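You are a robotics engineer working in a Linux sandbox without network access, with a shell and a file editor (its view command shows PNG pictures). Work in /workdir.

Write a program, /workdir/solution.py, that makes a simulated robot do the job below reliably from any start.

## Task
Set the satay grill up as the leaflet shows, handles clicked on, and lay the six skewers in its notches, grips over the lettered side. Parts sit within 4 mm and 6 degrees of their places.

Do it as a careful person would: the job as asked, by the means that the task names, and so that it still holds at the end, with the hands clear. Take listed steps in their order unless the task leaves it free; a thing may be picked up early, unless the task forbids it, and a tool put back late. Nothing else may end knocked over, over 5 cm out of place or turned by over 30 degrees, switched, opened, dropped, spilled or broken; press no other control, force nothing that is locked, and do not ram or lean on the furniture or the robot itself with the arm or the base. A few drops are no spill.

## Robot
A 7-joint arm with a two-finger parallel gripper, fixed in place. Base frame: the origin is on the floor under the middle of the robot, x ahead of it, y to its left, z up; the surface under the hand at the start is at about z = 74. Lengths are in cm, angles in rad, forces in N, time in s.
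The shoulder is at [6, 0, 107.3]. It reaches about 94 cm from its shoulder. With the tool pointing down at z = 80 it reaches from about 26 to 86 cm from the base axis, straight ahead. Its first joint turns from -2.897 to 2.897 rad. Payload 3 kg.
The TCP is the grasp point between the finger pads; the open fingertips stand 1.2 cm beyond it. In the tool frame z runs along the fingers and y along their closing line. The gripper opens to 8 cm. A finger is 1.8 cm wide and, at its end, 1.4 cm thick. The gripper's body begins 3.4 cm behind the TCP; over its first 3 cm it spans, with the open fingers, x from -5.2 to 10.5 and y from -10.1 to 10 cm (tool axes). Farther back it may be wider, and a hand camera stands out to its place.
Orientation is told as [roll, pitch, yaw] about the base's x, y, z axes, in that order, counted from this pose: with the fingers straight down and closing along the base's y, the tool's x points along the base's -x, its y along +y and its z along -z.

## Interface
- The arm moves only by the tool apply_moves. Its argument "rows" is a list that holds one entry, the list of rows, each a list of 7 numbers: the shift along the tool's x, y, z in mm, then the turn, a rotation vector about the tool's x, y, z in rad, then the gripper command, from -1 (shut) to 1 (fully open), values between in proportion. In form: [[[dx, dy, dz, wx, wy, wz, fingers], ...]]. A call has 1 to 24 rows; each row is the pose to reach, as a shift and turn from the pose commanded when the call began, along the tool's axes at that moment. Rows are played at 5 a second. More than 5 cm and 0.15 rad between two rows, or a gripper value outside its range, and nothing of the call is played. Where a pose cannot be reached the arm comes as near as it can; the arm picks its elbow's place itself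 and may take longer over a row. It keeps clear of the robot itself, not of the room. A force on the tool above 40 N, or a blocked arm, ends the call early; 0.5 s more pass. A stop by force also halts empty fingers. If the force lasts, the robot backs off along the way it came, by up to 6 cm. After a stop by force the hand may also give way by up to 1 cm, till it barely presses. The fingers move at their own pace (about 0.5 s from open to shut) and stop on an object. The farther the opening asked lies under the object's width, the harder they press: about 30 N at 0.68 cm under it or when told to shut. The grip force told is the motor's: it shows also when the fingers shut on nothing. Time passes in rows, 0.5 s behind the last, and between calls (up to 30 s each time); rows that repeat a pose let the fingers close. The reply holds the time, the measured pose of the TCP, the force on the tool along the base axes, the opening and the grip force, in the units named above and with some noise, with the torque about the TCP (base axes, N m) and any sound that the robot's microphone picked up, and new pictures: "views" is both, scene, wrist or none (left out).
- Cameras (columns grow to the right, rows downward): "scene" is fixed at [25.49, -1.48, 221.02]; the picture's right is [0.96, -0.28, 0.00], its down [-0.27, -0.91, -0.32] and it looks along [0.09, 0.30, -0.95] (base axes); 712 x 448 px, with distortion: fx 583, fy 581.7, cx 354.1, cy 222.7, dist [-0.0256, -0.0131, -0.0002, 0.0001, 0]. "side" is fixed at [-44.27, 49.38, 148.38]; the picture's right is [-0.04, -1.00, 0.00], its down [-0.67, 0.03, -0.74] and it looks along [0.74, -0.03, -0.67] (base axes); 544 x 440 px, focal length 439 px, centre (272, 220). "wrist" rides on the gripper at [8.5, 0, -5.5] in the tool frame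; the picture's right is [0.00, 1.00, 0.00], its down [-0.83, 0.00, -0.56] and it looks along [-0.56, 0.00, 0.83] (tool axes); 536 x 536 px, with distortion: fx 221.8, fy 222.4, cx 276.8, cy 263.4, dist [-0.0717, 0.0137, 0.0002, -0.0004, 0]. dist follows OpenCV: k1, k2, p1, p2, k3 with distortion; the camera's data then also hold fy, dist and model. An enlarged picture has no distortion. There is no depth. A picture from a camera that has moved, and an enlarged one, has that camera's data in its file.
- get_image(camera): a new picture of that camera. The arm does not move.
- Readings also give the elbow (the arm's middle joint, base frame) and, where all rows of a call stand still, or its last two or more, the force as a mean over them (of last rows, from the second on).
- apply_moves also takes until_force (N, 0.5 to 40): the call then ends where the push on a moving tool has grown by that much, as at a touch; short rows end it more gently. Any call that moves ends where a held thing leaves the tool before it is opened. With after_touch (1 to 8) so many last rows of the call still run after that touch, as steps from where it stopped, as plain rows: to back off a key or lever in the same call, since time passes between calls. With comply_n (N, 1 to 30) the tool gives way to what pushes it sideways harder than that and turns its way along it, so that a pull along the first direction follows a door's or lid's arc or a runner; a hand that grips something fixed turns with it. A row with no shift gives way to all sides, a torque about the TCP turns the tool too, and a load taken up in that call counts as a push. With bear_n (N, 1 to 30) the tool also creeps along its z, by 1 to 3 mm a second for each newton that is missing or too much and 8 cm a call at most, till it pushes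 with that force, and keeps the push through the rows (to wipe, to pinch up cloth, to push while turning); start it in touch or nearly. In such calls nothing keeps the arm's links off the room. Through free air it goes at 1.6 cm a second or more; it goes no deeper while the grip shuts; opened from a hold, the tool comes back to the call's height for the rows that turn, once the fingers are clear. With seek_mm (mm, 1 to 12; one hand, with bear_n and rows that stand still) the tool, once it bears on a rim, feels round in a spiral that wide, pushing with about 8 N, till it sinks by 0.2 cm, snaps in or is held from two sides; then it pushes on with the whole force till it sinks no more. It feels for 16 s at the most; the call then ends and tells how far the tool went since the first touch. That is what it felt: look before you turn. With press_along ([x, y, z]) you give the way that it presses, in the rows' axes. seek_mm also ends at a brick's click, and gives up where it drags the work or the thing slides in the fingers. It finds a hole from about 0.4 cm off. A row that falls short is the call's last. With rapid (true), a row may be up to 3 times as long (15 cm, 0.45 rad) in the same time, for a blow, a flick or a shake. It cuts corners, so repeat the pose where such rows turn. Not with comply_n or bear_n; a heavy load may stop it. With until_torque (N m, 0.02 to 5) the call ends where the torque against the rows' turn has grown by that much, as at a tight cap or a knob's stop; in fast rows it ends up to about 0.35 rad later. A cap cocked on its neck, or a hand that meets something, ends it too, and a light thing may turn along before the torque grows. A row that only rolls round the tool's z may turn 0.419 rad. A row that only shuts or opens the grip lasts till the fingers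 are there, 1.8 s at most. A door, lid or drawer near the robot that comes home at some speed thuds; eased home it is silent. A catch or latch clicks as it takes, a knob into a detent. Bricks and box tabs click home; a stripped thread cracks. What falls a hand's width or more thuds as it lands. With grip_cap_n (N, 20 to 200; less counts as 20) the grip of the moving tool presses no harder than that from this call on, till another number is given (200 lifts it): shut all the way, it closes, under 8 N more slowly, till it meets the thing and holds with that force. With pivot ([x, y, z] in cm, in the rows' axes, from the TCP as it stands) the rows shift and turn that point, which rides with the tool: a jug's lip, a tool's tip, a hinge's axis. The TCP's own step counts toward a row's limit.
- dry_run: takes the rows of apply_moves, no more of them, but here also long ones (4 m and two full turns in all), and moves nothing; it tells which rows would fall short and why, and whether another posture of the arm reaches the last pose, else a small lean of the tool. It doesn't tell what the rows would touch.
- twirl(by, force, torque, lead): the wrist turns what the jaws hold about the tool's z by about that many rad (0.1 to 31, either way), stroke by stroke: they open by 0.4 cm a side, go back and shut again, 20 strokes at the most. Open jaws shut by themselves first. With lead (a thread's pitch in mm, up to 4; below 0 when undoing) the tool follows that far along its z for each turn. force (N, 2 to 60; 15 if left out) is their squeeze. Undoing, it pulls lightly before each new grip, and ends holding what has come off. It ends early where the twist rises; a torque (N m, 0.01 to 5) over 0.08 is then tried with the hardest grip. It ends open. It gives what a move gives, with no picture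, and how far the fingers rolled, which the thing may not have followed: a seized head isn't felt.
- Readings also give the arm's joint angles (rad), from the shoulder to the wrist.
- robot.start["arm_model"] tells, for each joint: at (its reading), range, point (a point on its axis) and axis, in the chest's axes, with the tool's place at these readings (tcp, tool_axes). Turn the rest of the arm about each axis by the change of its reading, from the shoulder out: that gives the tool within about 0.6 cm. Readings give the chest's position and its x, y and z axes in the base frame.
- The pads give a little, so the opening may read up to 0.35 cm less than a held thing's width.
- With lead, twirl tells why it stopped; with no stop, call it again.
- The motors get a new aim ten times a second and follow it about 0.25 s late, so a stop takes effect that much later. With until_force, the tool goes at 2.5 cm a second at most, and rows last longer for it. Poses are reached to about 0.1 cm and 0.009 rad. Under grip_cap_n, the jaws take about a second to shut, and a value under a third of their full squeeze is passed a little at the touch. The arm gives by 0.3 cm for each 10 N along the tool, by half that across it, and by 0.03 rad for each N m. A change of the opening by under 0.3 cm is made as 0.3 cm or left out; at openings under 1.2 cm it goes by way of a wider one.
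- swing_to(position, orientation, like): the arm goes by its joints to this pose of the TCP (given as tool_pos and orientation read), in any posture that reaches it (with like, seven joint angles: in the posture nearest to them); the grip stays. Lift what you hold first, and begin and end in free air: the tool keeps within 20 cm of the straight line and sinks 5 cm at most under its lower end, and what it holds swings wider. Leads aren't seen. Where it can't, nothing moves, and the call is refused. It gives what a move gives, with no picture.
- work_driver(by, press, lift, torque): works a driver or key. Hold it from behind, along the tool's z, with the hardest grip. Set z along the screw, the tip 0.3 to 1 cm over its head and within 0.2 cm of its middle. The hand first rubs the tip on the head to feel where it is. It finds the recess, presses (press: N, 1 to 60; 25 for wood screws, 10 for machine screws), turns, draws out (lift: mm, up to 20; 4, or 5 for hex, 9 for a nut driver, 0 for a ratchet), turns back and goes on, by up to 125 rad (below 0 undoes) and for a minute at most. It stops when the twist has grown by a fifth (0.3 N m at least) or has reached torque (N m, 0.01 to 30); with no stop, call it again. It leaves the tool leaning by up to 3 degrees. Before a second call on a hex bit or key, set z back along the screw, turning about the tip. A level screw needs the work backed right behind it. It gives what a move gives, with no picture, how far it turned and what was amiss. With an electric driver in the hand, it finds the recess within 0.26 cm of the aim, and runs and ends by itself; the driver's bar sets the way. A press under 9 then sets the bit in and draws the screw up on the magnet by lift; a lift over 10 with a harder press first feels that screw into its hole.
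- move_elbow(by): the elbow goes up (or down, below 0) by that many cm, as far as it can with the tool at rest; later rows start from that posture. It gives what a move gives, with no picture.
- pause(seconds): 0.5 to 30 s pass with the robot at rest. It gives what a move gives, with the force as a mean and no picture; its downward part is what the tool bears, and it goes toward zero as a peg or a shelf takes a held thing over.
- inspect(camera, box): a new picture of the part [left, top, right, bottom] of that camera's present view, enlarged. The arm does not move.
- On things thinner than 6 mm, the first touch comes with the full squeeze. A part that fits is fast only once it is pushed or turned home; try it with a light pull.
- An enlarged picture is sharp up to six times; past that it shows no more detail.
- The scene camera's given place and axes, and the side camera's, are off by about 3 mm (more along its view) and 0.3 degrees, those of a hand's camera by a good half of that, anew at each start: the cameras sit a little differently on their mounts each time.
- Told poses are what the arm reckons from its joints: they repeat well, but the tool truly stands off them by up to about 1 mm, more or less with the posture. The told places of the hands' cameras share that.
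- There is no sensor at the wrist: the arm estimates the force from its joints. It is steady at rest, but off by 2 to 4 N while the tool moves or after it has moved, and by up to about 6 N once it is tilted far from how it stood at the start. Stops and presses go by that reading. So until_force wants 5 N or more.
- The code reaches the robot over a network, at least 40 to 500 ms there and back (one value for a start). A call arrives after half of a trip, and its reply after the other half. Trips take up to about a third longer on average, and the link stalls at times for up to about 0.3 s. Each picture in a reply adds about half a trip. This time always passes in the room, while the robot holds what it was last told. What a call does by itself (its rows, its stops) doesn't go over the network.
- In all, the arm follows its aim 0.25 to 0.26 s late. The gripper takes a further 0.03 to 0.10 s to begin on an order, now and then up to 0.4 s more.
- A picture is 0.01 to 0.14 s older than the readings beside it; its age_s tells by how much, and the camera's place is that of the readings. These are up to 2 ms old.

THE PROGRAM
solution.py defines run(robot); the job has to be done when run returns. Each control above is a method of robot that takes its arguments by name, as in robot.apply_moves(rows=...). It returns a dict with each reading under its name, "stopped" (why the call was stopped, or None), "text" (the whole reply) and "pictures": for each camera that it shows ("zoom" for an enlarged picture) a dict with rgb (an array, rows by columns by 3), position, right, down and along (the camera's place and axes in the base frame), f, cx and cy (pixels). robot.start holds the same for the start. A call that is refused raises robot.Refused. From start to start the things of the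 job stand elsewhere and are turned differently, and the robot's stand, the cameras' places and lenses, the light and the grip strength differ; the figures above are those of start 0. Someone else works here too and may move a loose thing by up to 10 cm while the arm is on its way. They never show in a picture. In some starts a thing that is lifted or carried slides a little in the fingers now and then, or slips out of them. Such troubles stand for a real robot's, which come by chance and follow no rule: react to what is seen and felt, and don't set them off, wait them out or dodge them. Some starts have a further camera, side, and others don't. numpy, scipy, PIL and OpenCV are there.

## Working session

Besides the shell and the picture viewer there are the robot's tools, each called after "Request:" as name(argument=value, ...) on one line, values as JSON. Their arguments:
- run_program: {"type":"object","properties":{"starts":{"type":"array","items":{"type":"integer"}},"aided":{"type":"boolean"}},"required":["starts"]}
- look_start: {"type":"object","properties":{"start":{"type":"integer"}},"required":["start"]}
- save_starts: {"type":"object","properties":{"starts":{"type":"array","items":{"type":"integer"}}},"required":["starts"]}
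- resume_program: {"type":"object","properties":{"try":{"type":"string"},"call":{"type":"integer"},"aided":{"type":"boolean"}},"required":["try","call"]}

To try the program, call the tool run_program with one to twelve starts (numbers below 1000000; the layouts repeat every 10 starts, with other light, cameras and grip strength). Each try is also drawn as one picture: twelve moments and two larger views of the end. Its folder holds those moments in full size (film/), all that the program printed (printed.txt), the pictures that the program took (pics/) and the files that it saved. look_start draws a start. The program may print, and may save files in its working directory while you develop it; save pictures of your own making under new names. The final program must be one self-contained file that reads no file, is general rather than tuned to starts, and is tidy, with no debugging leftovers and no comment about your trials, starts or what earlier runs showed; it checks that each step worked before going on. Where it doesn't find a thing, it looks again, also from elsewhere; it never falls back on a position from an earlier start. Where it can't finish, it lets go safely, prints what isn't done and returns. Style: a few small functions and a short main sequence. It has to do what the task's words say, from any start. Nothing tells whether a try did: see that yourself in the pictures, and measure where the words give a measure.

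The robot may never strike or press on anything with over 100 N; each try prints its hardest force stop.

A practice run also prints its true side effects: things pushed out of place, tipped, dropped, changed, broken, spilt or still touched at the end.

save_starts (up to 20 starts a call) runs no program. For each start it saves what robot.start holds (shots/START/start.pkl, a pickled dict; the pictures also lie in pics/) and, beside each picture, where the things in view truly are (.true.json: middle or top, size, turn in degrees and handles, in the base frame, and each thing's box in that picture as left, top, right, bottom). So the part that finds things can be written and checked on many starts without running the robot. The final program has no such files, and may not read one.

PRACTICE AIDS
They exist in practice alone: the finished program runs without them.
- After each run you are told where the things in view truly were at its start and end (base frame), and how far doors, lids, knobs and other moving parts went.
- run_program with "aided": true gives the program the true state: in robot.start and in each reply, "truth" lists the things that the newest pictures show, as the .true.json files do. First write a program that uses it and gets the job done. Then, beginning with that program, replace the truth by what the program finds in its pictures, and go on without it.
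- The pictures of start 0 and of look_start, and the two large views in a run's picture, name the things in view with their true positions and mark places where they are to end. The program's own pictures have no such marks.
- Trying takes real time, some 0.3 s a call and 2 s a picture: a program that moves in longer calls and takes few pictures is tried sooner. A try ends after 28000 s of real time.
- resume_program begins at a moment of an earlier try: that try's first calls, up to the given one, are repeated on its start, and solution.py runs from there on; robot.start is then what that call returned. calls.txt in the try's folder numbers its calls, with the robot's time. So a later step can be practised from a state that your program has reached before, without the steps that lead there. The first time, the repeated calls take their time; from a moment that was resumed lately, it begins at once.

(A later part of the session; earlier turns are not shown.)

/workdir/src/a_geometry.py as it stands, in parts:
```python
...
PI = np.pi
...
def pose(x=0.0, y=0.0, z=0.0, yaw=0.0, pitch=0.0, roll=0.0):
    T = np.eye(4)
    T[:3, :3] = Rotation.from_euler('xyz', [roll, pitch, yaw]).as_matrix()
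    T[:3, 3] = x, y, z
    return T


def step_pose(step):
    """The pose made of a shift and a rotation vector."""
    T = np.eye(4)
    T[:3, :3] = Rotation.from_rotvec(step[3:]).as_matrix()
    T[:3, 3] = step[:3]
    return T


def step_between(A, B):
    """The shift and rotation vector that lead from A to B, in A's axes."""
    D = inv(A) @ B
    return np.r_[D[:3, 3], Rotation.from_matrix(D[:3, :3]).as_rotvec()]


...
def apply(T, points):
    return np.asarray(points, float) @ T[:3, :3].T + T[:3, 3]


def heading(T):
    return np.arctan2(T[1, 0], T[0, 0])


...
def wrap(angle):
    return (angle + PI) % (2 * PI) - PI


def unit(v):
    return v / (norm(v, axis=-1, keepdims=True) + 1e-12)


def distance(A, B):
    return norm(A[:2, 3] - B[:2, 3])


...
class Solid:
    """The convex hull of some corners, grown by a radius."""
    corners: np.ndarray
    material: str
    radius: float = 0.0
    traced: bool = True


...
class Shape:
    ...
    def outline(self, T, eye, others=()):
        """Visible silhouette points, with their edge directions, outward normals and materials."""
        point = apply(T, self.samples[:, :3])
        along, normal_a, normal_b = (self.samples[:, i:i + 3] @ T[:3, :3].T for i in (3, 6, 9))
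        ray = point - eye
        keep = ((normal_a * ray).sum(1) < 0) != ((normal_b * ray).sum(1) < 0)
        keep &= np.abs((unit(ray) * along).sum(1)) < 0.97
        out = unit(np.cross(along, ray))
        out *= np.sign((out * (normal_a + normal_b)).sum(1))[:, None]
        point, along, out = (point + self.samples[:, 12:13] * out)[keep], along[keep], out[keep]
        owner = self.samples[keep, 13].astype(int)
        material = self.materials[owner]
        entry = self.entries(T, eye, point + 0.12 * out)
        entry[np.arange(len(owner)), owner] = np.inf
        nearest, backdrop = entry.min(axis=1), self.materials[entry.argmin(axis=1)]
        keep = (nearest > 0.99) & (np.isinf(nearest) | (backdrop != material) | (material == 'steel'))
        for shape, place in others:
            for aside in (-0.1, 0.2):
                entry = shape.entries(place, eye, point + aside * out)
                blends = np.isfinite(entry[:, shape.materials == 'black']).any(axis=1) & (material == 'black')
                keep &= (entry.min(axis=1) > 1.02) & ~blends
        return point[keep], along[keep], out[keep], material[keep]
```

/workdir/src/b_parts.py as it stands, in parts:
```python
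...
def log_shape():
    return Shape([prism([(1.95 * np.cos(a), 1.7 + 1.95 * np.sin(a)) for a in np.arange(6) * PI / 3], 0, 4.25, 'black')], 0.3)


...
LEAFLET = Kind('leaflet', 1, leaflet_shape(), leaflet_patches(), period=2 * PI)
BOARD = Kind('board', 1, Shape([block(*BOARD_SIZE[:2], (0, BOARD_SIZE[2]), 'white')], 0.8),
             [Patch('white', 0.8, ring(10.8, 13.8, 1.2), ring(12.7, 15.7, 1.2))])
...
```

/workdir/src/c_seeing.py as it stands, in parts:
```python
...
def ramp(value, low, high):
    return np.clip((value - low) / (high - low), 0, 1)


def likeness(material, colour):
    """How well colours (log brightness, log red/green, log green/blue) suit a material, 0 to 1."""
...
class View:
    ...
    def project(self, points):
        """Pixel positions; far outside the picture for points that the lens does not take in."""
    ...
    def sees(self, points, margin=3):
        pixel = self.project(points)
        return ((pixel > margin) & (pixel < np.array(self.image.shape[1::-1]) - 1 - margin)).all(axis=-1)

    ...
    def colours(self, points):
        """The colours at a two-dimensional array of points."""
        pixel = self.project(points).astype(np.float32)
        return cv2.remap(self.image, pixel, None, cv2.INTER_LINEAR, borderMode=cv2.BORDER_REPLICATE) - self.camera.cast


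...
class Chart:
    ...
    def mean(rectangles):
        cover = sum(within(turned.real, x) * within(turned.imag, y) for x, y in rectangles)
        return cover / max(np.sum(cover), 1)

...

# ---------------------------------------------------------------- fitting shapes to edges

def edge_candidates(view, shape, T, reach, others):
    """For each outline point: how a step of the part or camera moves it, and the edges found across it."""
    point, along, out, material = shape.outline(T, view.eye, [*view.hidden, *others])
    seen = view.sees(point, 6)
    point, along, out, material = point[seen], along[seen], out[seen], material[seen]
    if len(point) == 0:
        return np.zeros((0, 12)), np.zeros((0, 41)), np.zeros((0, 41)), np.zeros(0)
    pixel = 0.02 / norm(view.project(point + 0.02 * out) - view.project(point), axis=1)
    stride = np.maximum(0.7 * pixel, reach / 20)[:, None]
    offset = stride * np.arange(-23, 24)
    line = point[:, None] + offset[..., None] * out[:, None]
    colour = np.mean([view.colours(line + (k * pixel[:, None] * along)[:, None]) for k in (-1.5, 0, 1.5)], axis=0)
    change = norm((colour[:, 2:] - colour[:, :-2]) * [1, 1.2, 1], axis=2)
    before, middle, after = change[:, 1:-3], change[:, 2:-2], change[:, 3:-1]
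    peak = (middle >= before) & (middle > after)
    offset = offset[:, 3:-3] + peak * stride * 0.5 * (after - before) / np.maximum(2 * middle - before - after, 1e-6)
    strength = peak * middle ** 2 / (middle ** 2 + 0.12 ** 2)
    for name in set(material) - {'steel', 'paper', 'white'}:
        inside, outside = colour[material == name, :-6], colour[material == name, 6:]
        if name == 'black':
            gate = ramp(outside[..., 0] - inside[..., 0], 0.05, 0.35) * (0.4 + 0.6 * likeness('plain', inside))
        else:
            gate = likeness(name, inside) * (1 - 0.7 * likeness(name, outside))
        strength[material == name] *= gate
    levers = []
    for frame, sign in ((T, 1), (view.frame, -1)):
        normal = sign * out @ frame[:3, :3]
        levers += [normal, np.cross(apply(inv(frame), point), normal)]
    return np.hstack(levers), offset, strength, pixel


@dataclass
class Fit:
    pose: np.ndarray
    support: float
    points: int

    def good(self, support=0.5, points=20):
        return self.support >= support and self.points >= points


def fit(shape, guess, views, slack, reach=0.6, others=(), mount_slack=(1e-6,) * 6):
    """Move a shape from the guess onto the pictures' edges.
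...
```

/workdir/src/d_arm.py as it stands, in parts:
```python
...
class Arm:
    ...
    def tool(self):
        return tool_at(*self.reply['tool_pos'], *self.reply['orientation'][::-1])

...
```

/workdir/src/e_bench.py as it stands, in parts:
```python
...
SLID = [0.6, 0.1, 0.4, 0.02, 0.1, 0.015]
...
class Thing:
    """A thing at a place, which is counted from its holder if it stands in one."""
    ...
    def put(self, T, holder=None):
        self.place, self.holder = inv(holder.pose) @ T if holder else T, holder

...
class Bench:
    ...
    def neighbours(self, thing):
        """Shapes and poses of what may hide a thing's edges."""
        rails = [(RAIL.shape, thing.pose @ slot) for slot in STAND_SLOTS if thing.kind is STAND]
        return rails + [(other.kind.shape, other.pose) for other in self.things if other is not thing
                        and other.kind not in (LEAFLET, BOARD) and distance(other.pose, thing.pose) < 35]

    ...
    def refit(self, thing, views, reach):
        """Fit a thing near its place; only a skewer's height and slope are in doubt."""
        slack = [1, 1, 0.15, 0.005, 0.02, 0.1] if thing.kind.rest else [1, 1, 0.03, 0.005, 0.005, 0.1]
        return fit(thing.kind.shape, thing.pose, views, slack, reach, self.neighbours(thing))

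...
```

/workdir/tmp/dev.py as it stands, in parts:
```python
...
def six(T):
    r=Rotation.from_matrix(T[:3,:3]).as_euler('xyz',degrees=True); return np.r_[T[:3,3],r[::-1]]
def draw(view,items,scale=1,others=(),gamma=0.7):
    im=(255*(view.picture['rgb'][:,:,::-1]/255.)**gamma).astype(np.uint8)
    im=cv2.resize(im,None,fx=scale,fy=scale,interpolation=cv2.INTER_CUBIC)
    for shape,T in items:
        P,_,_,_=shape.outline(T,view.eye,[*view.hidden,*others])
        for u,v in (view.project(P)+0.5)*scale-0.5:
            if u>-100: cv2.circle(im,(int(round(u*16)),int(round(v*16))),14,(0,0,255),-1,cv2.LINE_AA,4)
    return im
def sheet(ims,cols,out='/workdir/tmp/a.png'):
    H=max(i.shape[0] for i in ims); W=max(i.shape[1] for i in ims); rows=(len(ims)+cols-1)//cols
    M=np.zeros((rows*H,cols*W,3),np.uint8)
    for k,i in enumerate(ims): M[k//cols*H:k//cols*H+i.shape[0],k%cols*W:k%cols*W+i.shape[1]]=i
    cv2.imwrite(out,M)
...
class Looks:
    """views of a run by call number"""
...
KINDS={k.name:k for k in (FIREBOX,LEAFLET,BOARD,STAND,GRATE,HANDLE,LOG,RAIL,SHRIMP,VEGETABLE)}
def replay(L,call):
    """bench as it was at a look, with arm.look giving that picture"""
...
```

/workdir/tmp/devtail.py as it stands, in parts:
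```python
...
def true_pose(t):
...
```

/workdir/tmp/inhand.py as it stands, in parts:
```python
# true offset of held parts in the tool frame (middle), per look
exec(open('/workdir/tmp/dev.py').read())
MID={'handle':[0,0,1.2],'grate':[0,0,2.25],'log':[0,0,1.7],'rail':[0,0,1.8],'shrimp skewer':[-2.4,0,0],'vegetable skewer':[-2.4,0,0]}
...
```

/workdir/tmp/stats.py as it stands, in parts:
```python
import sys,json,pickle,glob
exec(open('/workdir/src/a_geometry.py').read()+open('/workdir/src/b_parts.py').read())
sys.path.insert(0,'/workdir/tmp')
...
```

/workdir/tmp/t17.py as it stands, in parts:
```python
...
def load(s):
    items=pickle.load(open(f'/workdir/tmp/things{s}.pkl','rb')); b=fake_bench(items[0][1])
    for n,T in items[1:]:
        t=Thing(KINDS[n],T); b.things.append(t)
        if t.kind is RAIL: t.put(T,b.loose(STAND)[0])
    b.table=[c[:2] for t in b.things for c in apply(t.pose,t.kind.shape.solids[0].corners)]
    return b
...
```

```bash
cd /workdir; python - <<'E'
s=open('src/a_geometry.py').read()
s=s.replace('''    """The convex hull of some corners, grown by a radius."""
    corners: np.ndarray
    material: str
    radius: float = 0.0
    traced: bool = True
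''','''    """The convex hull of some corners, grown by a radius."""
    corners: np.ndarray
    material: str
    radius: float = 0.0
    traced: bool = True
''')
s=s.replace('''        """Visible silhouette points, with their edge directions, outward normals and materials."""''','''        """Visible silhouette points (on charcoal also creases), with their directions, normals and materials."""''')
s=s.replace('''        keep = ((normal_a * ray).sum(1) < 0) != ((normal_b * ray).sum(1) < 0)
''','''        facing_a, facing_b = (-(normal * unit(ray)).sum(1) for normal in (normal_a, normal_b))
        owner = self.samples[:, 13].astype(int)
        crease = (np.minimum(facing_a, facing_b) > 0.15) & (self.materials[owner] == 'charcoal')
        keep = ((facing_a > 0) != (facing_b > 0)) | crease
''')
s=s.replace('''        owner = self.samples[keep, 13].astype(int)
        material = self.materials[owner]
''','''        owner, material = owner[keep], np.where(crease, 'crease', self.materials[owner])[keep]
''')
open('src/a_geometry.py','w').write(s)
s=open('src/b_parts.py').read()
s=s.replace("for a in np.arange(6) * PI / 3], 0, 4.25, 'black')], 0.3)","for a in np.arange(6) * PI / 3], 0, 4.25, 'charcoal')], 0.3)")
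open('src/b_parts.py','w').write(s)
s=open('src/c_seeing.py').read()
s=s.replace('''    strength = peak * middle ** 2 / (middle ** 2 + 0.12 ** 2)
    for name in set(material) - {'steel', 'paper', 'white'}:
        inside, outside = colour[material == name, :-6], colour[material == name, 6:]
        if name == 'black':
            gate = ramp(outside[..., 0] - inside[..., 0], 0.05, 0.35) * (0.4 + 0.6 * likeness('plain', inside))
''','''    strength = peak * middle ** 2 / (middle ** 2 + 0.12 ** 2)
    for name in set(material) - {'steel', 'paper', 'white'}:
        inside, outside = colour[material == name, :-6], colour[material == name, 6:]
        if name == 'black':
            gate = ramp(outside[..., 0] - inside[..., 0], 0.05, 0.35) * (0.4 + 0.6 * likeness('plain', inside))
        elif name == 'charcoal':
            gate = (0.6 + 0.4 * ramp(outside[..., 0] - inside[..., 0], 0.05, 0.35)) * (0.2 + 0.8 * likeness('plain', inside))
        elif name == 'crease':
            gate = 1.5 * likeness('plain', inside) * likeness('plain', outside) * ramp(np.abs(outside - inside)[..., 0], 1.2, 0.9)
''')
open('src/c_seeing.py','w').write(s)
E
cat > tmp/t21.py <<'E'
# fit quality vs truth for one kind, by situation; guesses are offset from truth
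exec(open('/workdir/tmp/dev.py').read())
kindname=sys.argv[1]; rng=np.random.default_rng(0); rows={}
for name in sys.argv[2:]:
    L=Looks(name)
    for r in L.rows:
        c=r[0]; st=r[6]
        if not st or r[1]!='wrist' or c not in L.truths: continue
        for i,(n,P,h) in enumerate(st['things']):
            if kindname not in n: continue
            W=np.array(P) if h is None else np.array(st['things'][h][1])@np.array(P); tool=np.array(r[3])
            held=i==st['held']
            if held: W=tool@inv(np.array(st['grip']))
            if norm(apply(W,[KINDS[n].hold.along[0],0,0])[:2]-tool[:2,3])>4.5 or tool[2,3]-W[2,3]>14: continue
            b,v=replay(L,c); th=b.things[i]; th.put(W)
            tt=[(T,t) for t in L.truths[c] for k,T in [true_pose(t)] if k is th.kind]
            if not tt: continue
            T,t=min(tt,key=lambda p:distance(p[0],W))
            if t['tilt']>1 or distance(T,W)>1.5: continue
            if abs(wrap(heading(T)-heading(W)))>2: T=T@pose(yaw=PI)
            sit='held' if held else 'box' if h==0 else 'table'
            G=T@pose(*rng.normal(0,[0.3,0.05 if held else 0.2,0.01]),rng.normal(0,0.01 if held else 0.03))
            f=fit(th.kind.shape,G,[v],SLID,0.8,b.neighbours(th)) if held else b.refit(Thing(th.kind,G),[v],1.0) if not b.things.remove(th) else None
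            e=six(inv(T)@f.pose); rows.setdefault(sit,[]).append(np.r_[e,f.support,f.points])
            if norm(e[:2])>0.35 or f.support<0.55: print('  ',name[-2:],c,sit,e,f'{f.support:.2f}',f.points)
for k,v in rows.items():
    v=np.array(v); print(k,len(v),'\n mean',v.mean(0),'\n std ',v.std(0),'min s',v[:,6].min().round(2))
E
python tmp/t21.py log 016_start30 016_start31 016_start33 016_start39
```

```text
   30 111 held [-0.69 -0.01  0.13 -0.49  0.56  0.04] 0.43 131
   30 132 held [-0.05 -0.02  0.14 -0.18 -0.09  0.1 ] 0.39 125
   30 134 held [-0.55 -0.04  0.16  0.35 -0.66  0.11] 0.41 127
   30 139 held [-0.83  0.1   0.71 -0.24  4.92  0.09] 0.58 83
   31 117 held [-0.04  0.01  0.05 -0.03 -0.32 -0.2 ] 0.37 129
   31 119 held [-0.61 -0.02  0.14  0.44 -1.33  0.13] 0.34 131
   31 150 box [ 0.7  -0.06  0.    0.15  0.    0.  ] 0.63 179
   31 160 held [-1.19  0.08  0.54  0.33  2.33 -0.35] 0.51 73
   31 166 held [ 1.04 -0.07  0.51  0.03 12.28  0.23] 0.71 17
   31 171 box [-0.03 -0.15  0.    1.97 -0.04 -0.02] 0.54 178
   31 231 held [ 0.67 -0.03  0.4  -0.52  5.96  0.02] 0.54 57
   33 115 held [-0.72  0.01  0.1   0.18 -1.82 -0.1 ] 0.58 133
   33 136 held [ 0.02 -0.01  0.1  -0.08 -0.24 -0.29] 0.53 149
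   33 138 held [ 0.03 -0.03  0.22  0.71 -0.19  0.39] 0.50 151
   33 141 held [-0.66  0.08  0.18  0.6  -7.19 -0.34] 0.52 119
   33 158 held [-0.47  0.01  0.2  -0.69  2.4   0.14] 0.77 77
   33 160 held [-1.33  0.1   0.47 -1.41 10.45 -1.1 ] 0.64 39
   33 167 held [ 0.65  0.04  0.51 -0.69  7.12 -0.16] 0.58 27
   33 196 held [-1.    0.02  0.24  0.14 -1.68 -0.26] 0.75 138
   39 126 held [ 0.05  0.1   0.09 -0.01 -0.61 -0.22] 0.45 124
   39 128 held [-0.06  0.09  0.07  0.49  0.42 -0.02] 0.50 124
   39 131 held [-0.59  0.09  0.58  0.19  4.34 -0.1 ] 0.75 67
   39 136 box [-0.47  0.33  0.01 -7.46 -0.03 -0.01] 0.43 168
   39 151 held [-0.65  0.03  0.33  0.69  0.51 -0.03] 0.54 119
   39 154 held [-0.64  0.03  0.57  0.44  5.   -0.34] 0.87 71
   39 186 held [-0.39  0.07  0.14  1.01  0.54  0.1 ] 0.72 81
   39 191 held [ 0.37  0.1   0.18  0.72  2.12 -0.22] 0.82 51
   39 196 box [-0.64  1.02  0.01 -2.76  0.01 -0.01] 0.46 157
   39 219 held [ 0.59  0.09  0.19 -0.05 -1.23 -0.26] 0.74 72
   39 222 held [ -0.7   -0.01   0.83  -0.41 -13.32   0.24] 0.51 12
   39 242 box [0.83 0.15 0.01 0.83 0.01 0.  ] 0.78 152
table 43 
 mean [  0.02  -0.02   0.     0.03  -0.    -0.     0.84 165.02] 
 std  [ 0.1   0.06  0.01  0.33  0.02  0.02  0.09 26.77] min s 0.58
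held 43 
 mean [-0.18  0.02  0.22  0.04  0.85 -0.06  0.64 98.42] 
 std  [ 0.49  0.06  0.2   0.5   3.89  0.27  0.15 39.67] min s 0.34
box 14 
 mean [  0.04   0.1    0.    -0.61  -0.02  -0.     0.73 168.79] 
 std  [0.36 0.28 0.01 2.14 0.02 0.01 0.16 9.97] min s 0.43
```

```bash
cd /workdir; cat > tmp/t22.py <<'E'
# truth overlay crops: t22.py kind run:call ...
exec(open('/workdir/tmp/dev.py').read())
ims=[]; Ls={}
for a in sys.argv[2:]:
    n,c=a.split(':'); c=int(c); L=Ls.setdefault(n,None) or Looks(n); Ls[n]=L; b,v=replay(L,c)
    k,T=min(((k,T) for t in L.truths[c] for k,T in [true_pose(t)] if k and sys.argv[1] in k.name),key=lambda p:norm(apply(p[1],[p[0].hold.along[0],0,0])-v.tool[:3,3]))
    others=[(t.kind.shape,t.pose) for t in b.things if t is not b.held and (t.kind is not k or distance(t.pose,T)>2) and t.kind not in (LEAFLET,BOARD)]
    im=draw(v,[(k.shape,T)],scale=2,others=others,gamma=0.5); u,w=(v.project(apply(T,k.shape.corners)).clip(0,535).mean(0)*2).astype(int)
    u=np.clip(u,200,870); w=np.clip(w,270,800); im=im[w-270:w+270,u-200:u+200].copy(); cv2.putText(im,a,(5,20),0,0.6,(0,255,255),2); ims.append(im)
sheet(ims,4)
E
python tmp/t22.py log 016_start30:111 016_start31:117 016_start31:150 016_start39:136 016_start39:196 016_start39:242 016_start33:136 016_start33:115
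```

```text
(no output)
```

View /workdir/tmp/a.png

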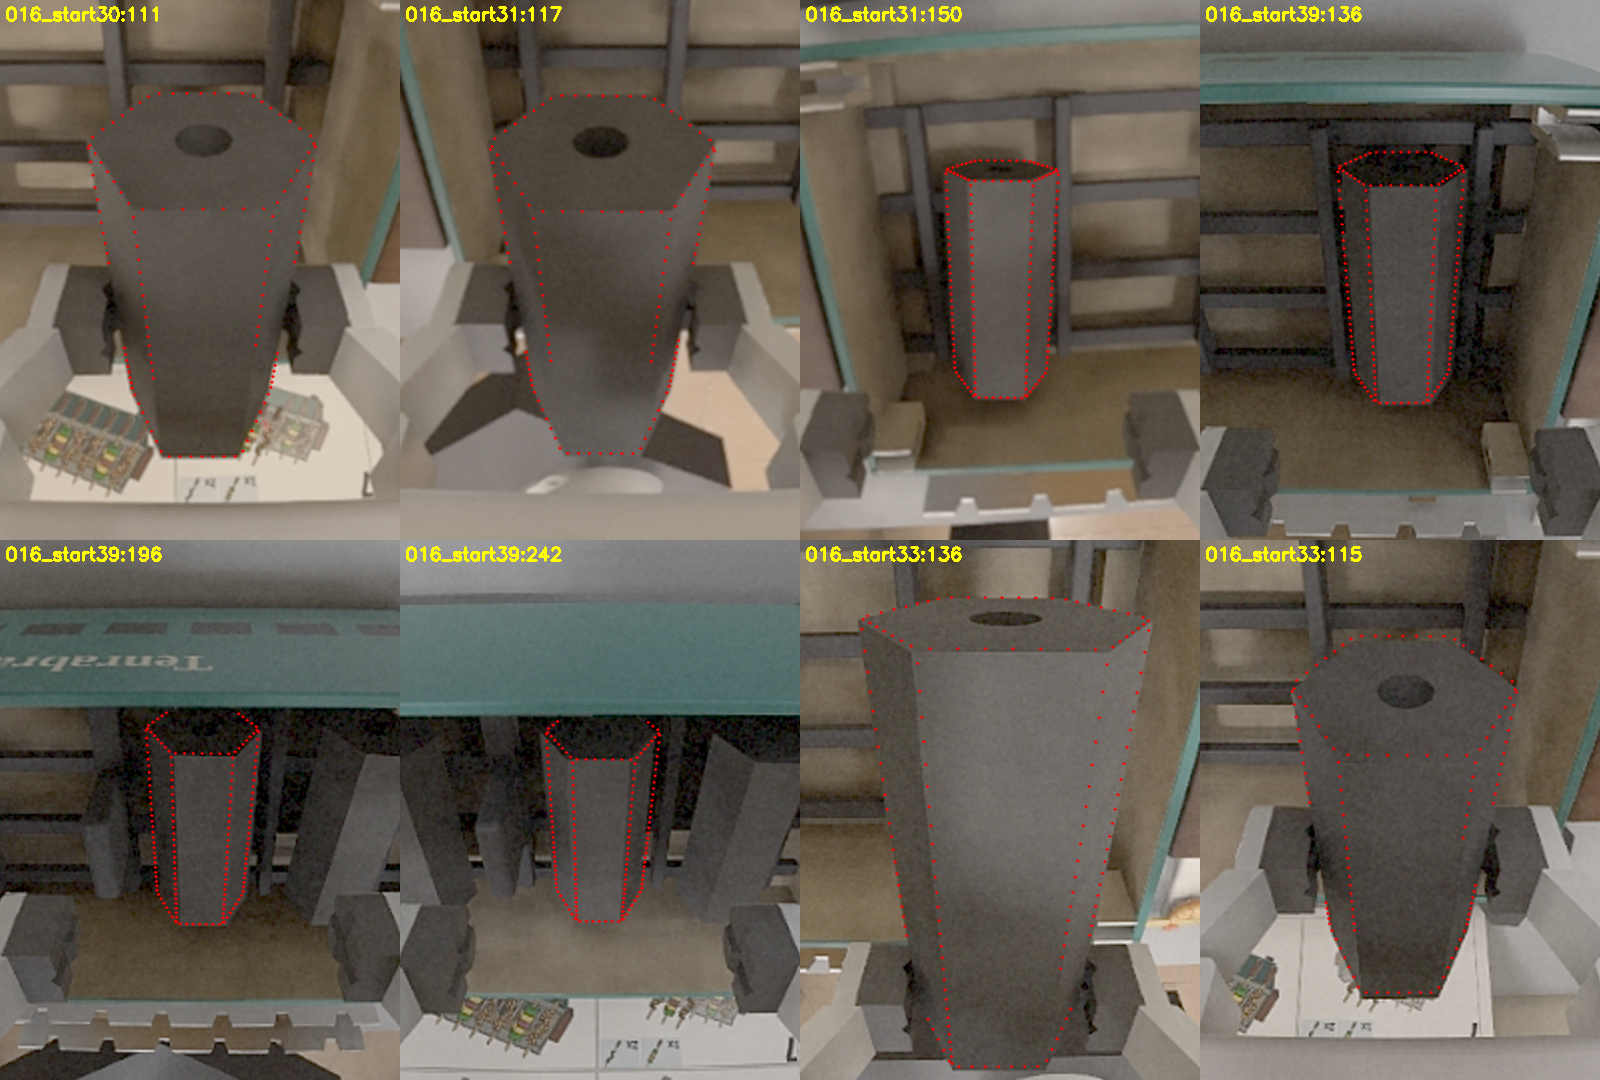

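```bash
cd /workdir; python - <<'E'
s=open('src/c_seeing.py').read()
i=s.index('def edge_candidates'); 
s=s[:i]+'''def edge_candidates(view, shape, T, reach, others):
    """For each outline point: how a step of the part or camera moves it, and the edges found across it."""
    point, along, out, material = shape.outline(T, view.eye, [*view.hidden, *others])
    seen = view.sees(point, 6)
    point, along, out, material = point[seen], along[seen], out[seen], material[seen]
    if len(point) == 0:
        return np.zeros((0, 12)), np.zeros((0, 41)), np.zeros((0, 41)), np.zeros(0)
    pixel = 0.02 / norm(view.project(point + 0.02 * out) - view.project(point), axis=1)
    stride = np.maximum(0.7 * pixel, reach / 20)[:, None]
    offset = stride * np.arange(-23, 24)
    line = point[:, None] + offset[..., None] * out[:, None]
    colour = np.mean([view.colours(line + k * along[:, None]) for k in (-0.24, -0.12, 0, 0.12, 0.24)], axis=0)
    change = norm((colour[:, 2:] - colour[:, :-2]) * [1, 1.2, 1], axis=2)
    before, middle, after = change[:, 1:-3], change[:, 2:-2], change[:, 3:-1]
    peak = (middle >= before) & (middle > after)
    offset = offset[:, 3:-3] + peak * stride * 0.5 * (after - before) / np.maximum(2 * middle - before - after, 1e-6)
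    faint = np.clip(NOISE * np.percentile(change, 30, axis=1, keepdims=True), FAINT, 0.25)
    strength = peak * middle ** 2 / (middle ** 2 + faint ** 2)
    for name in set(material):
        strength[material == name] *= edge_likeness(name, colour[material == name, :-6], colour[material == name, 6:])
    levers = []
    for frame, sign in ((T, 1), (view.frame, -1)):
        normal = sign * out @ frame[:3, :3]
        levers += [normal, np.cross(apply(inv(frame), point), normal)]
    return np.hstack(levers), offset, strength, pixel


def edge_likeness(material, inside, outside):
    """How well the colours on the two sides of an edge suit the material, 0 to 1."""
    brighter = ramp(outside[..., 0] - inside[..., 0], 0.05, 0.35)
    if material in ('steel', 'paper', 'white'):
        return 1
    if material == 'black':
        return brighter * (0.4 + 0.6 * likeness('plain', inside))
    if material == 'charcoal':
        return (0.7 + 0.3 * brighter) * (0.3 + 0.7 * likeness('plain', inside))
    if material == 'crease':
        return 0.3 + 0.7 * likeness('plain', inside) * likeness('plain', outside)
    return likeness(material, inside) * (1 - 0.7 * likeness(material, outside))


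def vote(lever, offset, strength, slack, reach):
    """The step within reach that brings the most outline points onto edges, found by sampling round the best so far."""
    dice = np.random.default_rng(0).normal(size=(6, 500, 6))
    stride, rows = (offset[:, -1] - offset[:, 0]) / 40, np.arange(len(lever))
    spread = np.minimum(slack, 0.5 * reach / np.sqrt((lever ** 2).mean(axis=0) + 1e-9))
    merit = ndimage.gaussian_filter1d(ndimage.maximum_filter1d(strength, 3), 1.2, mode='constant')
    best = np.zeros((1, 6))
    for throw, width in zip(dice, (1, 0.7, 0.5, 0.3, 0.2, 0.1)):
        steps = np.vstack([best, np.resize(best, throw.shape) + throw * spread * width])
        columns = np.clip(np.round(steps @ lever.T / stride).astype(int) + 20, 0, 40)
        score = merit[rows, columns].mean(axis=1) - 0.008 * ((steps / slack) ** 2).sum(axis=1)
        best = steps[np.argsort(-score)[:25]]
    return best[0]


@dataclass
class Fit:
    pose: np.ndarray
    support: float
    points: int

    def good(self, support=0.5, points=20):
        return self.support >= support and self.points >= points


def fit(shape, guess, views, slack, reach=0.6, others=(), mount_slack=(1e-6,) * 6):
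    """Move a shape from the guess onto the pictures' edges.

    The slack says how far each of the six freedoms (in the shape's axes) is likely to be off.
    With mount_slack the camera's mount is corrected along with it.
    """
    T, camera = guess, views[0].camera
    mount = camera.mount
    stiffness = 1 / np.r_[slack, mount_slack] ** 2
    for reach in (reach, reach / 2, min(reach / 4, 0.2)):
        found = [edge_candidates(view, shape, T, reach, others) for view in views]
        lever, offset, strength, pixel = (np.concatenate(column) for column in zip(*found))
        if len(pixel) < 8:
            return Fit(guess, 0.0, len(pixel))
        drift = np.r_[step_between(guess, T), step_between(mount, camera.mount)]
        step, rows = np.zeros(12), np.arange(len(pixel))
        if T is guess:
            step[:6] = vote(lever[:, :6], offset, strength, slack, reach)
        for share in (0.25, 0.2, 0.15, 0.15):
            window = np.hypot(share * reach, 1.2 * pixel)
            score = strength * np.exp(-0.5 * ((offset - (lever @ step)[:, None]) / window[:, None]) ** 2)
            best = score.argmax(axis=1)
            weight = score[rows, best] / (pixel ** 2 + 0.06 ** 2) * min(1, 40 * len(views) / len(pixel))
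            step = np.linalg.solve((lever.T * weight) @ lever + np.diag(stiffness),
                                   lever.T @ (weight * offset[rows, best]) - stiffness * drift)
        T = T @ step_pose(step[:6])
        camera.mount = camera.mount @ step_pose(step[6:])
    near = np.abs(offset - (lever @ step)[:, None]) < (1.2 * pixel + 0.04)[:, None]
    return Fit(T, float(ramp((strength * near).max(axis=1), 0.15, 0.45).mean()), len(pixel))
'''
s=s.replace("# ---------------------------------------------------------------- fitting shapes to edges\n","# ---------------------------------------------------------------- fitting shapes to edges\n\nNOISE, FAINT = 6, 0.07\n\n")
open('src/c_seeing.py','w').write(s)
E
time python tmp/t21.py log 016_start30 016_start31 016_start33 016_start39
```

```text
   30 132 held [-0.03 -0.02  0.13 -0.19 -0.06  0.1 ] 0.45 125
   30 134 held [-0.06 -0.04  0.11  0.34  0.34  0.09] 0.44 126
   30 139 held [-0.2   0.04  0.27  0.5   0.83 -0.06] 0.53 107
   31 117 held [-0.07  0.    0.07  0.07 -0.17 -0.16] 0.44 126
   31 119 held [-0.05 -0.03  0.08  0.15  0.54  0.04] 0.44 125
   31 166 held [ 0.23  0.06  0.45 -1.3   4.85 -0.02] 0.36 56
   31 171 box [ 0.04 -0.05  0.    0.09 -0.04  0.01] 0.46 179
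   31 231 held [ 0.71 -0.02  0.15 -0.55  1.61  0.04] 0.55 53
   33 136 held [ 0.02 -0.01  0.1  -0.04 -0.29 -0.3 ] 0.53 150
   33 138 held [ 0.04 -0.04  0.17  0.62 -0.58  0.25] 0.46 151
   33 141 held [ 0.12  0.04  0.21  0.52 -1.55  0.  ] 0.53 142
   33 160 held [-0.44  0.05  0.12 -0.12 -0.33 -0.09] 0.41 44
   33 167 held [ 0.33  0.04  0.38 -0.59  2.83 -0.11] 0.44 38
   39 126 held [ 0.04  0.1   0.1   0.15 -0.26 -0.11] 0.41 129
   39 128 held [-0.06  0.09  0.07  0.49  0.4   0.  ] 0.43 126
   39 131 held [-0.37  0.05  0.36  0.59  1.86 -0.23] 0.54 100
   39 149 held [ 0.    0.13  0.06  0.47  0.17 -0.47] 0.54 127
   39 151 held [-0.04  0.07  0.13  0.4   0.28 -0.24] 0.52 124
   39 186 held [-0.38  0.08  0.14  0.81  0.57 -0.16] 0.59 79
   39 222 held [-0.28  0.03  0.08 -0.35  0.97  0.02] 0.28 40
   39 237 held [-0.07  0.    0.12 -0.06  0.97 -0.05] 0.38 27
table 43 
 mean [  0.02  -0.02   0.     0.03  -0.    -0.     0.81 165.07] 
 std  [ 0.1   0.06  0.01  0.33  0.02  0.01  0.07 26.76] min s 0.66
held 43 
 mean [ -0.01   0.02   0.13   0.     0.5   -0.06   0.59 103.44] 
 std  [ 0.18  0.05  0.09  0.43  0.96  0.18  0.15 36.3 ] min s 0.28
box 14 
 mean [  0.02   0.03   0.     0.03  -0.02   0.     0.73 171.36] 
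 std  [0.08 0.08 0.01 0.39 0.02 0.01 0.11 8.55] min s 0.46
real	0m9.734s
user	0m12.531s
sys	0m0.379s
```

```bash
cd /workdir; for k in skewer handle grate rail; do echo == $k; python tmp/t21.py $k 016_start30 016_start31 016_start33 016_start39 | tail -n 22; done
```

```text
== skewer
   33 359 held [-0.11  0.01 -0.16  0.03 -6.86  0.  ] 0.23 49
   33 361 held [ 0.46 -0.03 -0.16 -0.67 -0.19  0.08] 0.56 35
   33 384 held [ 0.69  0.08 -0.08  0.69 -0.48  0.04] 0.52 31
   33 417 held [ 0.6  -0.09  0.28 -0.29 -2.79  0.03] 0.90 37
   33 424 box [ 0.48 -0.09 -0.09  0.14 -1.21 -0.05] 0.84 45
   39 298 held [ 0.81  0.06 -0.17 -0.42 -2.34  0.01] 0.51 40
   39 300 held [-0.65  0.08 -0.2  -0.44 -6.01  0.01] 0.16 55
   39 305 held [ 0.   -0.03 -0.2  -0.46 -7.1   0.02] 0.17 32
   39 327 held [-0.83 -0.01 -0.15  0.03 -4.21  0.  ] 0.17 47
   39 389 held [-0.05  0.08 -0.12 -0.58 -5.63 -0.01] 0.28 50
   39 391 held [-0.25  0.   -0.11 -0.88 -3.49  0.01] 0.19 50
   39 463 held [ 0.36  0.07  0.02 -0.6  -2.29  0.04] 1.00 28
   39 465 held [ 0.38  0.07  0.03 -0.02 -1.77  0.02] 0.83 26
table 26 
 mean [ 0.09  0.03 -0.    0.24 -0.18 -0.    0.98 84.81] 
 std  [0.06 0.07 0.02 0.32 0.15 0.01 0.02 8.07] min s 0.94
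held 24 
 mean [ 0.11  0.02  0.   -0.23 -3.63  0.01  0.5  40.71] 
 std  [0.43 0.05 0.2  0.39 2.29 0.04 0.3  8.03] min s 0.11
box 14 
 mean [ 0.34 -0.03 -0.04 -0.18 -0.64  0.    0.82 71.07] 
 std  [ 0.18  0.08  0.04  0.37  0.32  0.02  0.11 15.11] min s 0.6
== handle
table 18 
 mean [  0.03  -0.03   0.    -0.05  -0.01  -0.01   0.99 138.44] 
 std  [ 0.09  0.03  0.01  0.37  0.02  0.03  0.01 26.7 ] min s 0.95
held 24 
 mean [ 0.07  0.03  0.08  0.19 -0.09 -0.1   0.98 75.88] 
 std  [0.06 0.05 0.04 0.26 0.37 0.29 0.01 1.42] min s 0.94
box 8 
 mean [  0.09   0.03   0.01   0.    -0.01  -0.     0.99 161.88] 
 std  [ 0.04  0.07  0.01  0.46  0.01  0.01  0.01 10.91] min s 0.96
== grate
   39 108 held [-0.06  0.08  0.15  0.28 -0.19  0.07] 0.52 248
   39 113 box [ 0.03  0.12  0.01 -0.02 -0.03 -0.02] 0.51 391
table 8 
 mean [  0.04  -0.05   0.03  -0.05  -0.09  -0.02   0.94 398.88] 
 std  [ 0.06  0.07  0.01  0.12  0.04  0.02  0.03 24.49] min s 0.89
held 12 
 mean [  0.01   0.02   0.13   0.03   0.25   0.02   0.73 326.67] 
 std  [ 0.05  0.04  0.03  0.28  0.32  0.23  0.09 29.58] min s 0.52
box 4 
 mean [  0.07  -0.     0.01   0.12  -0.06  -0.     0.6  391.75] 
 std  [0.06 0.07 0.01 0.22 0.02 0.01 0.07 0.83] min s 0.51
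== rail
   31 293 held [ 0.52  0.02  0.41 -0.37  0.32  0.17] 0.95 243
   31 298 box [-0.01  0.39 -0.01 -0.45  0.    0.04] 0.93 416
   39 286 box [ 0.67  0.05  0.   -0.34 -0.01  0.  ] 0.95 423
table 18 
 mean [ -0.01  -0.04   0.    -0.18  -0.01  -0.     0.91 355.06] 
 std  [ 0.07  0.05  0.01  0.31  0.01  0.02  0.09 68.41] min s 0.74
held 18 
 mean [  0.02   0.04   0.18  -0.04   0.06   0.12   0.94 248.94] 
 std  [ 0.16  0.04  0.1   0.29  1.12  0.37  0.07 14.76] min s 0.7
box 6 
 mean [  0.12   0.04  -0.     0.01  -0.01   0.     0.95 417.33] 
 std  [0.25 0.21 0.01 0.39 0.01 0.05 0.04 2.98] min s 0.88
```

```bash
cd /workdir; cat > tmp/t23.py <<'E'
exec(open('/workdir/tmp/dev.py').read())
ims=[]; Ls={}
for a in sys.argv[3:]:
    n,c=a.split(':'); c=int(c); L=Ls.setdefault(n,None) or Looks(n); Ls[n]=L; b,v=replay(L,c); S=int(sys.argv[2])
    k,T=min(((k,T) for t in L.truths[c] for k,T in [true_pose(t)] if k and sys.argv[1] in k.name),key=lambda p:norm(apply(p[1],[p[0].hold.along[0],0,0])-v.tool[:3,3]))
    others=[(t.kind.shape,t.pose) for t in b.things if t is not b.held and (t.kind is not k or distance(t.pose,T)>2) and t.kind not in (LEAFLET,BOARD)]
    im=draw(v,[(k.shape,T)],scale=S,others=others,gamma=0.5); P=v.project(apply(T,k.shape.corners)).clip(0,450); u,w=((P.min(0)+P.max(0))/2*S).astype(int)
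    w=np.clip(w,420,536*S-420); im=im[w-420:w+420,u-120:u+120].copy(); cv2.putText(im,a[-6:],(5,20),0,0.6,(0,255,255),2); ims.append(im)
sheet(ims,8)
E
python tmp/t23.py skewer 4 016_start33:281 016_start33:289 016_start33:359 016_start33:299 016_start33:322 016_start33:345 016_start33:424 016_start39:310
```

```text
(no output)
```

View /workdir/tmp/a.png

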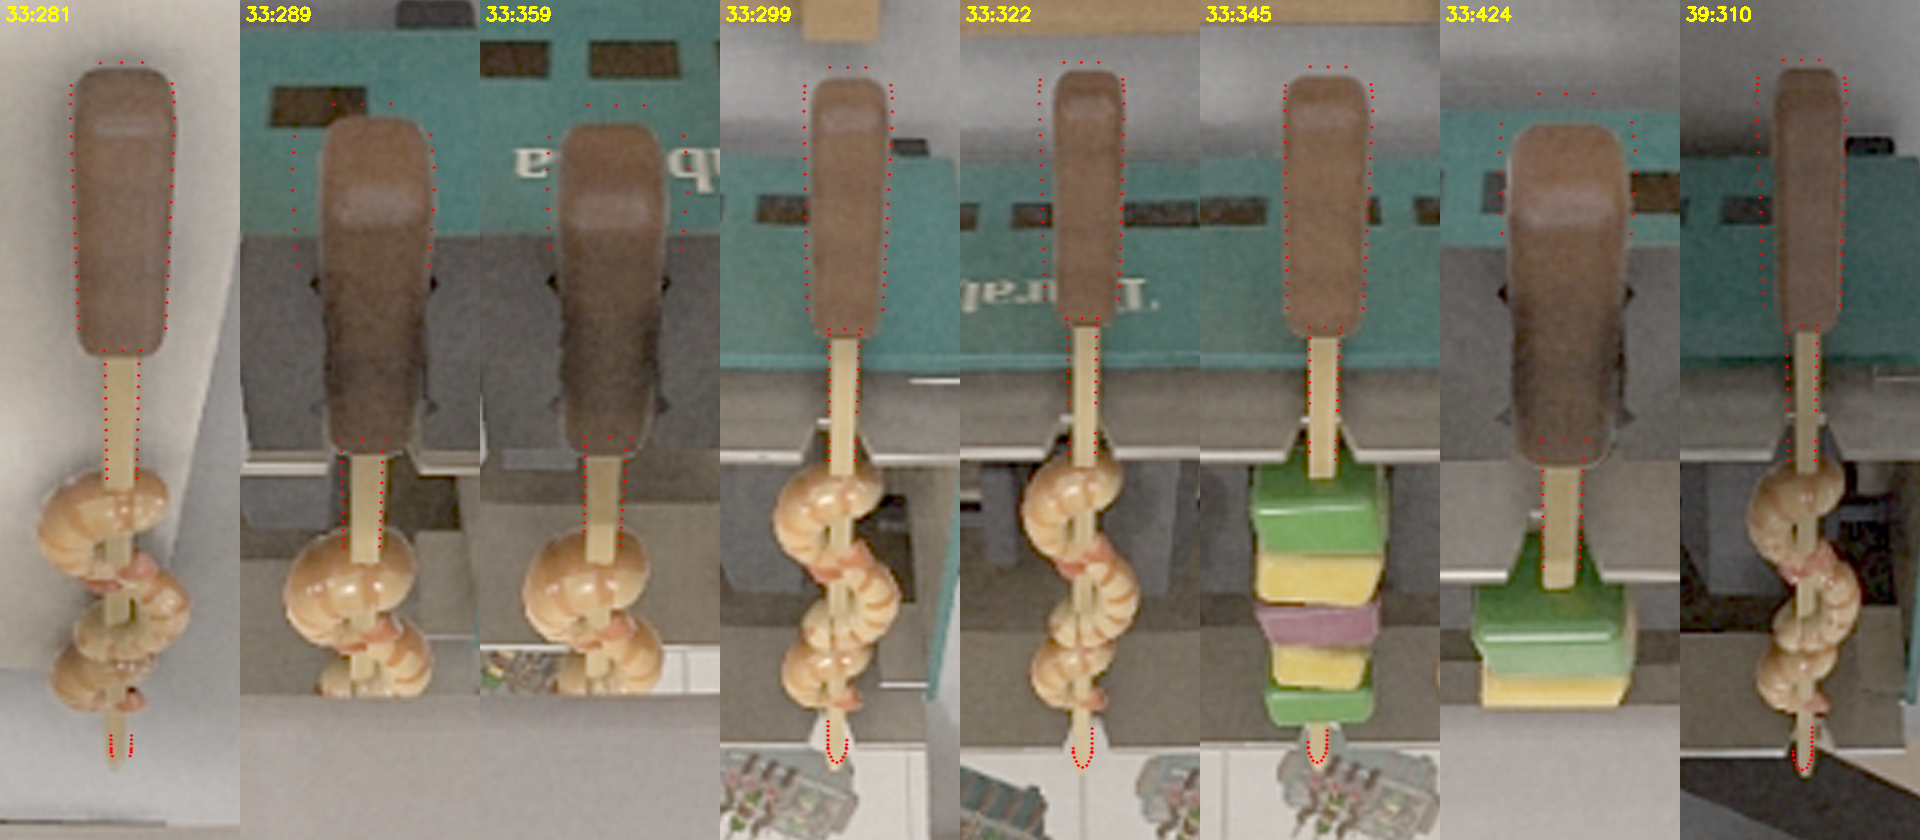

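```bash
cd /workdir; cut -c1-200 runs/017_start33/log.txt; cat runs/017_start33/printed.txt | tail -5; python - <<'E'
import pickle
d=pickle.load(open('/workdir/shots/0/start.pkl','rb')); print(d.keys()); print(d['text'][:1200])
E
```

```text
[4 9s] [35.92 -10.4 75.5 92. 0. 0.] 20 0 1.260 16.600
[5 11s] 1.260 16.500
[6 12s] 1.260 16.700 [([36.1, -12.8, 78.5], 0)]
[13 23s] [42.43 -15.9 75.5 87. 0. 0.] 24 0 1.220 19.900
[14 25s] 1.220 19.800
[15 26s] 1.220 19.300 [([42.3, -18.3, 78.5], 0)]
[22 37s] [47.53 -16.1 75.5 87. 0. 0.] 200 1.260 1.370 3.700
[23 39s] 1.370 4.100
[24 40s] 1.370 4.400 [([47.3, -18.7, 76.9], 10)]
[31 53s] [52.63 -16.3 75.5 87. 0. 0.] 20 1.200 1.330 6.500
[32 54s] 1.330 6.800
[33 56s] 1.330 6.600 [([52.5, -18.8, 78.5], 0)]
dict_keys(['stopped', 'text', 'time', 'tool_pos', 'orientation', 'force', 'wrist_torque', 'opening', 'finger_force', 'joint angles', 'elbow', 'chest position', 'chest axes', 'pictures', 'arm_model'])
time: 0.0
tool_pos: [38.97, 39.89, 110.3]
orientation: [0.0, 0.0, 0.0]
force: [0.0, 0.0, 0.0]
wrist_torque: [0.0, 0.0, 0.0]
opening: 8.0
finger_force: 0.1
joint angles: [0.866, -0.113, 0.014, 2.117, 0.002, 1.136, 0.88]
elbow: [8.9, 3.59, 139.6]
chest position: [-0.01, 0.01, 107.29]
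chest axes: [[1.0, 0.0, 0.0], [0.0, 1.0, 0.0], [0.0, 0.0, 1.0]]
```

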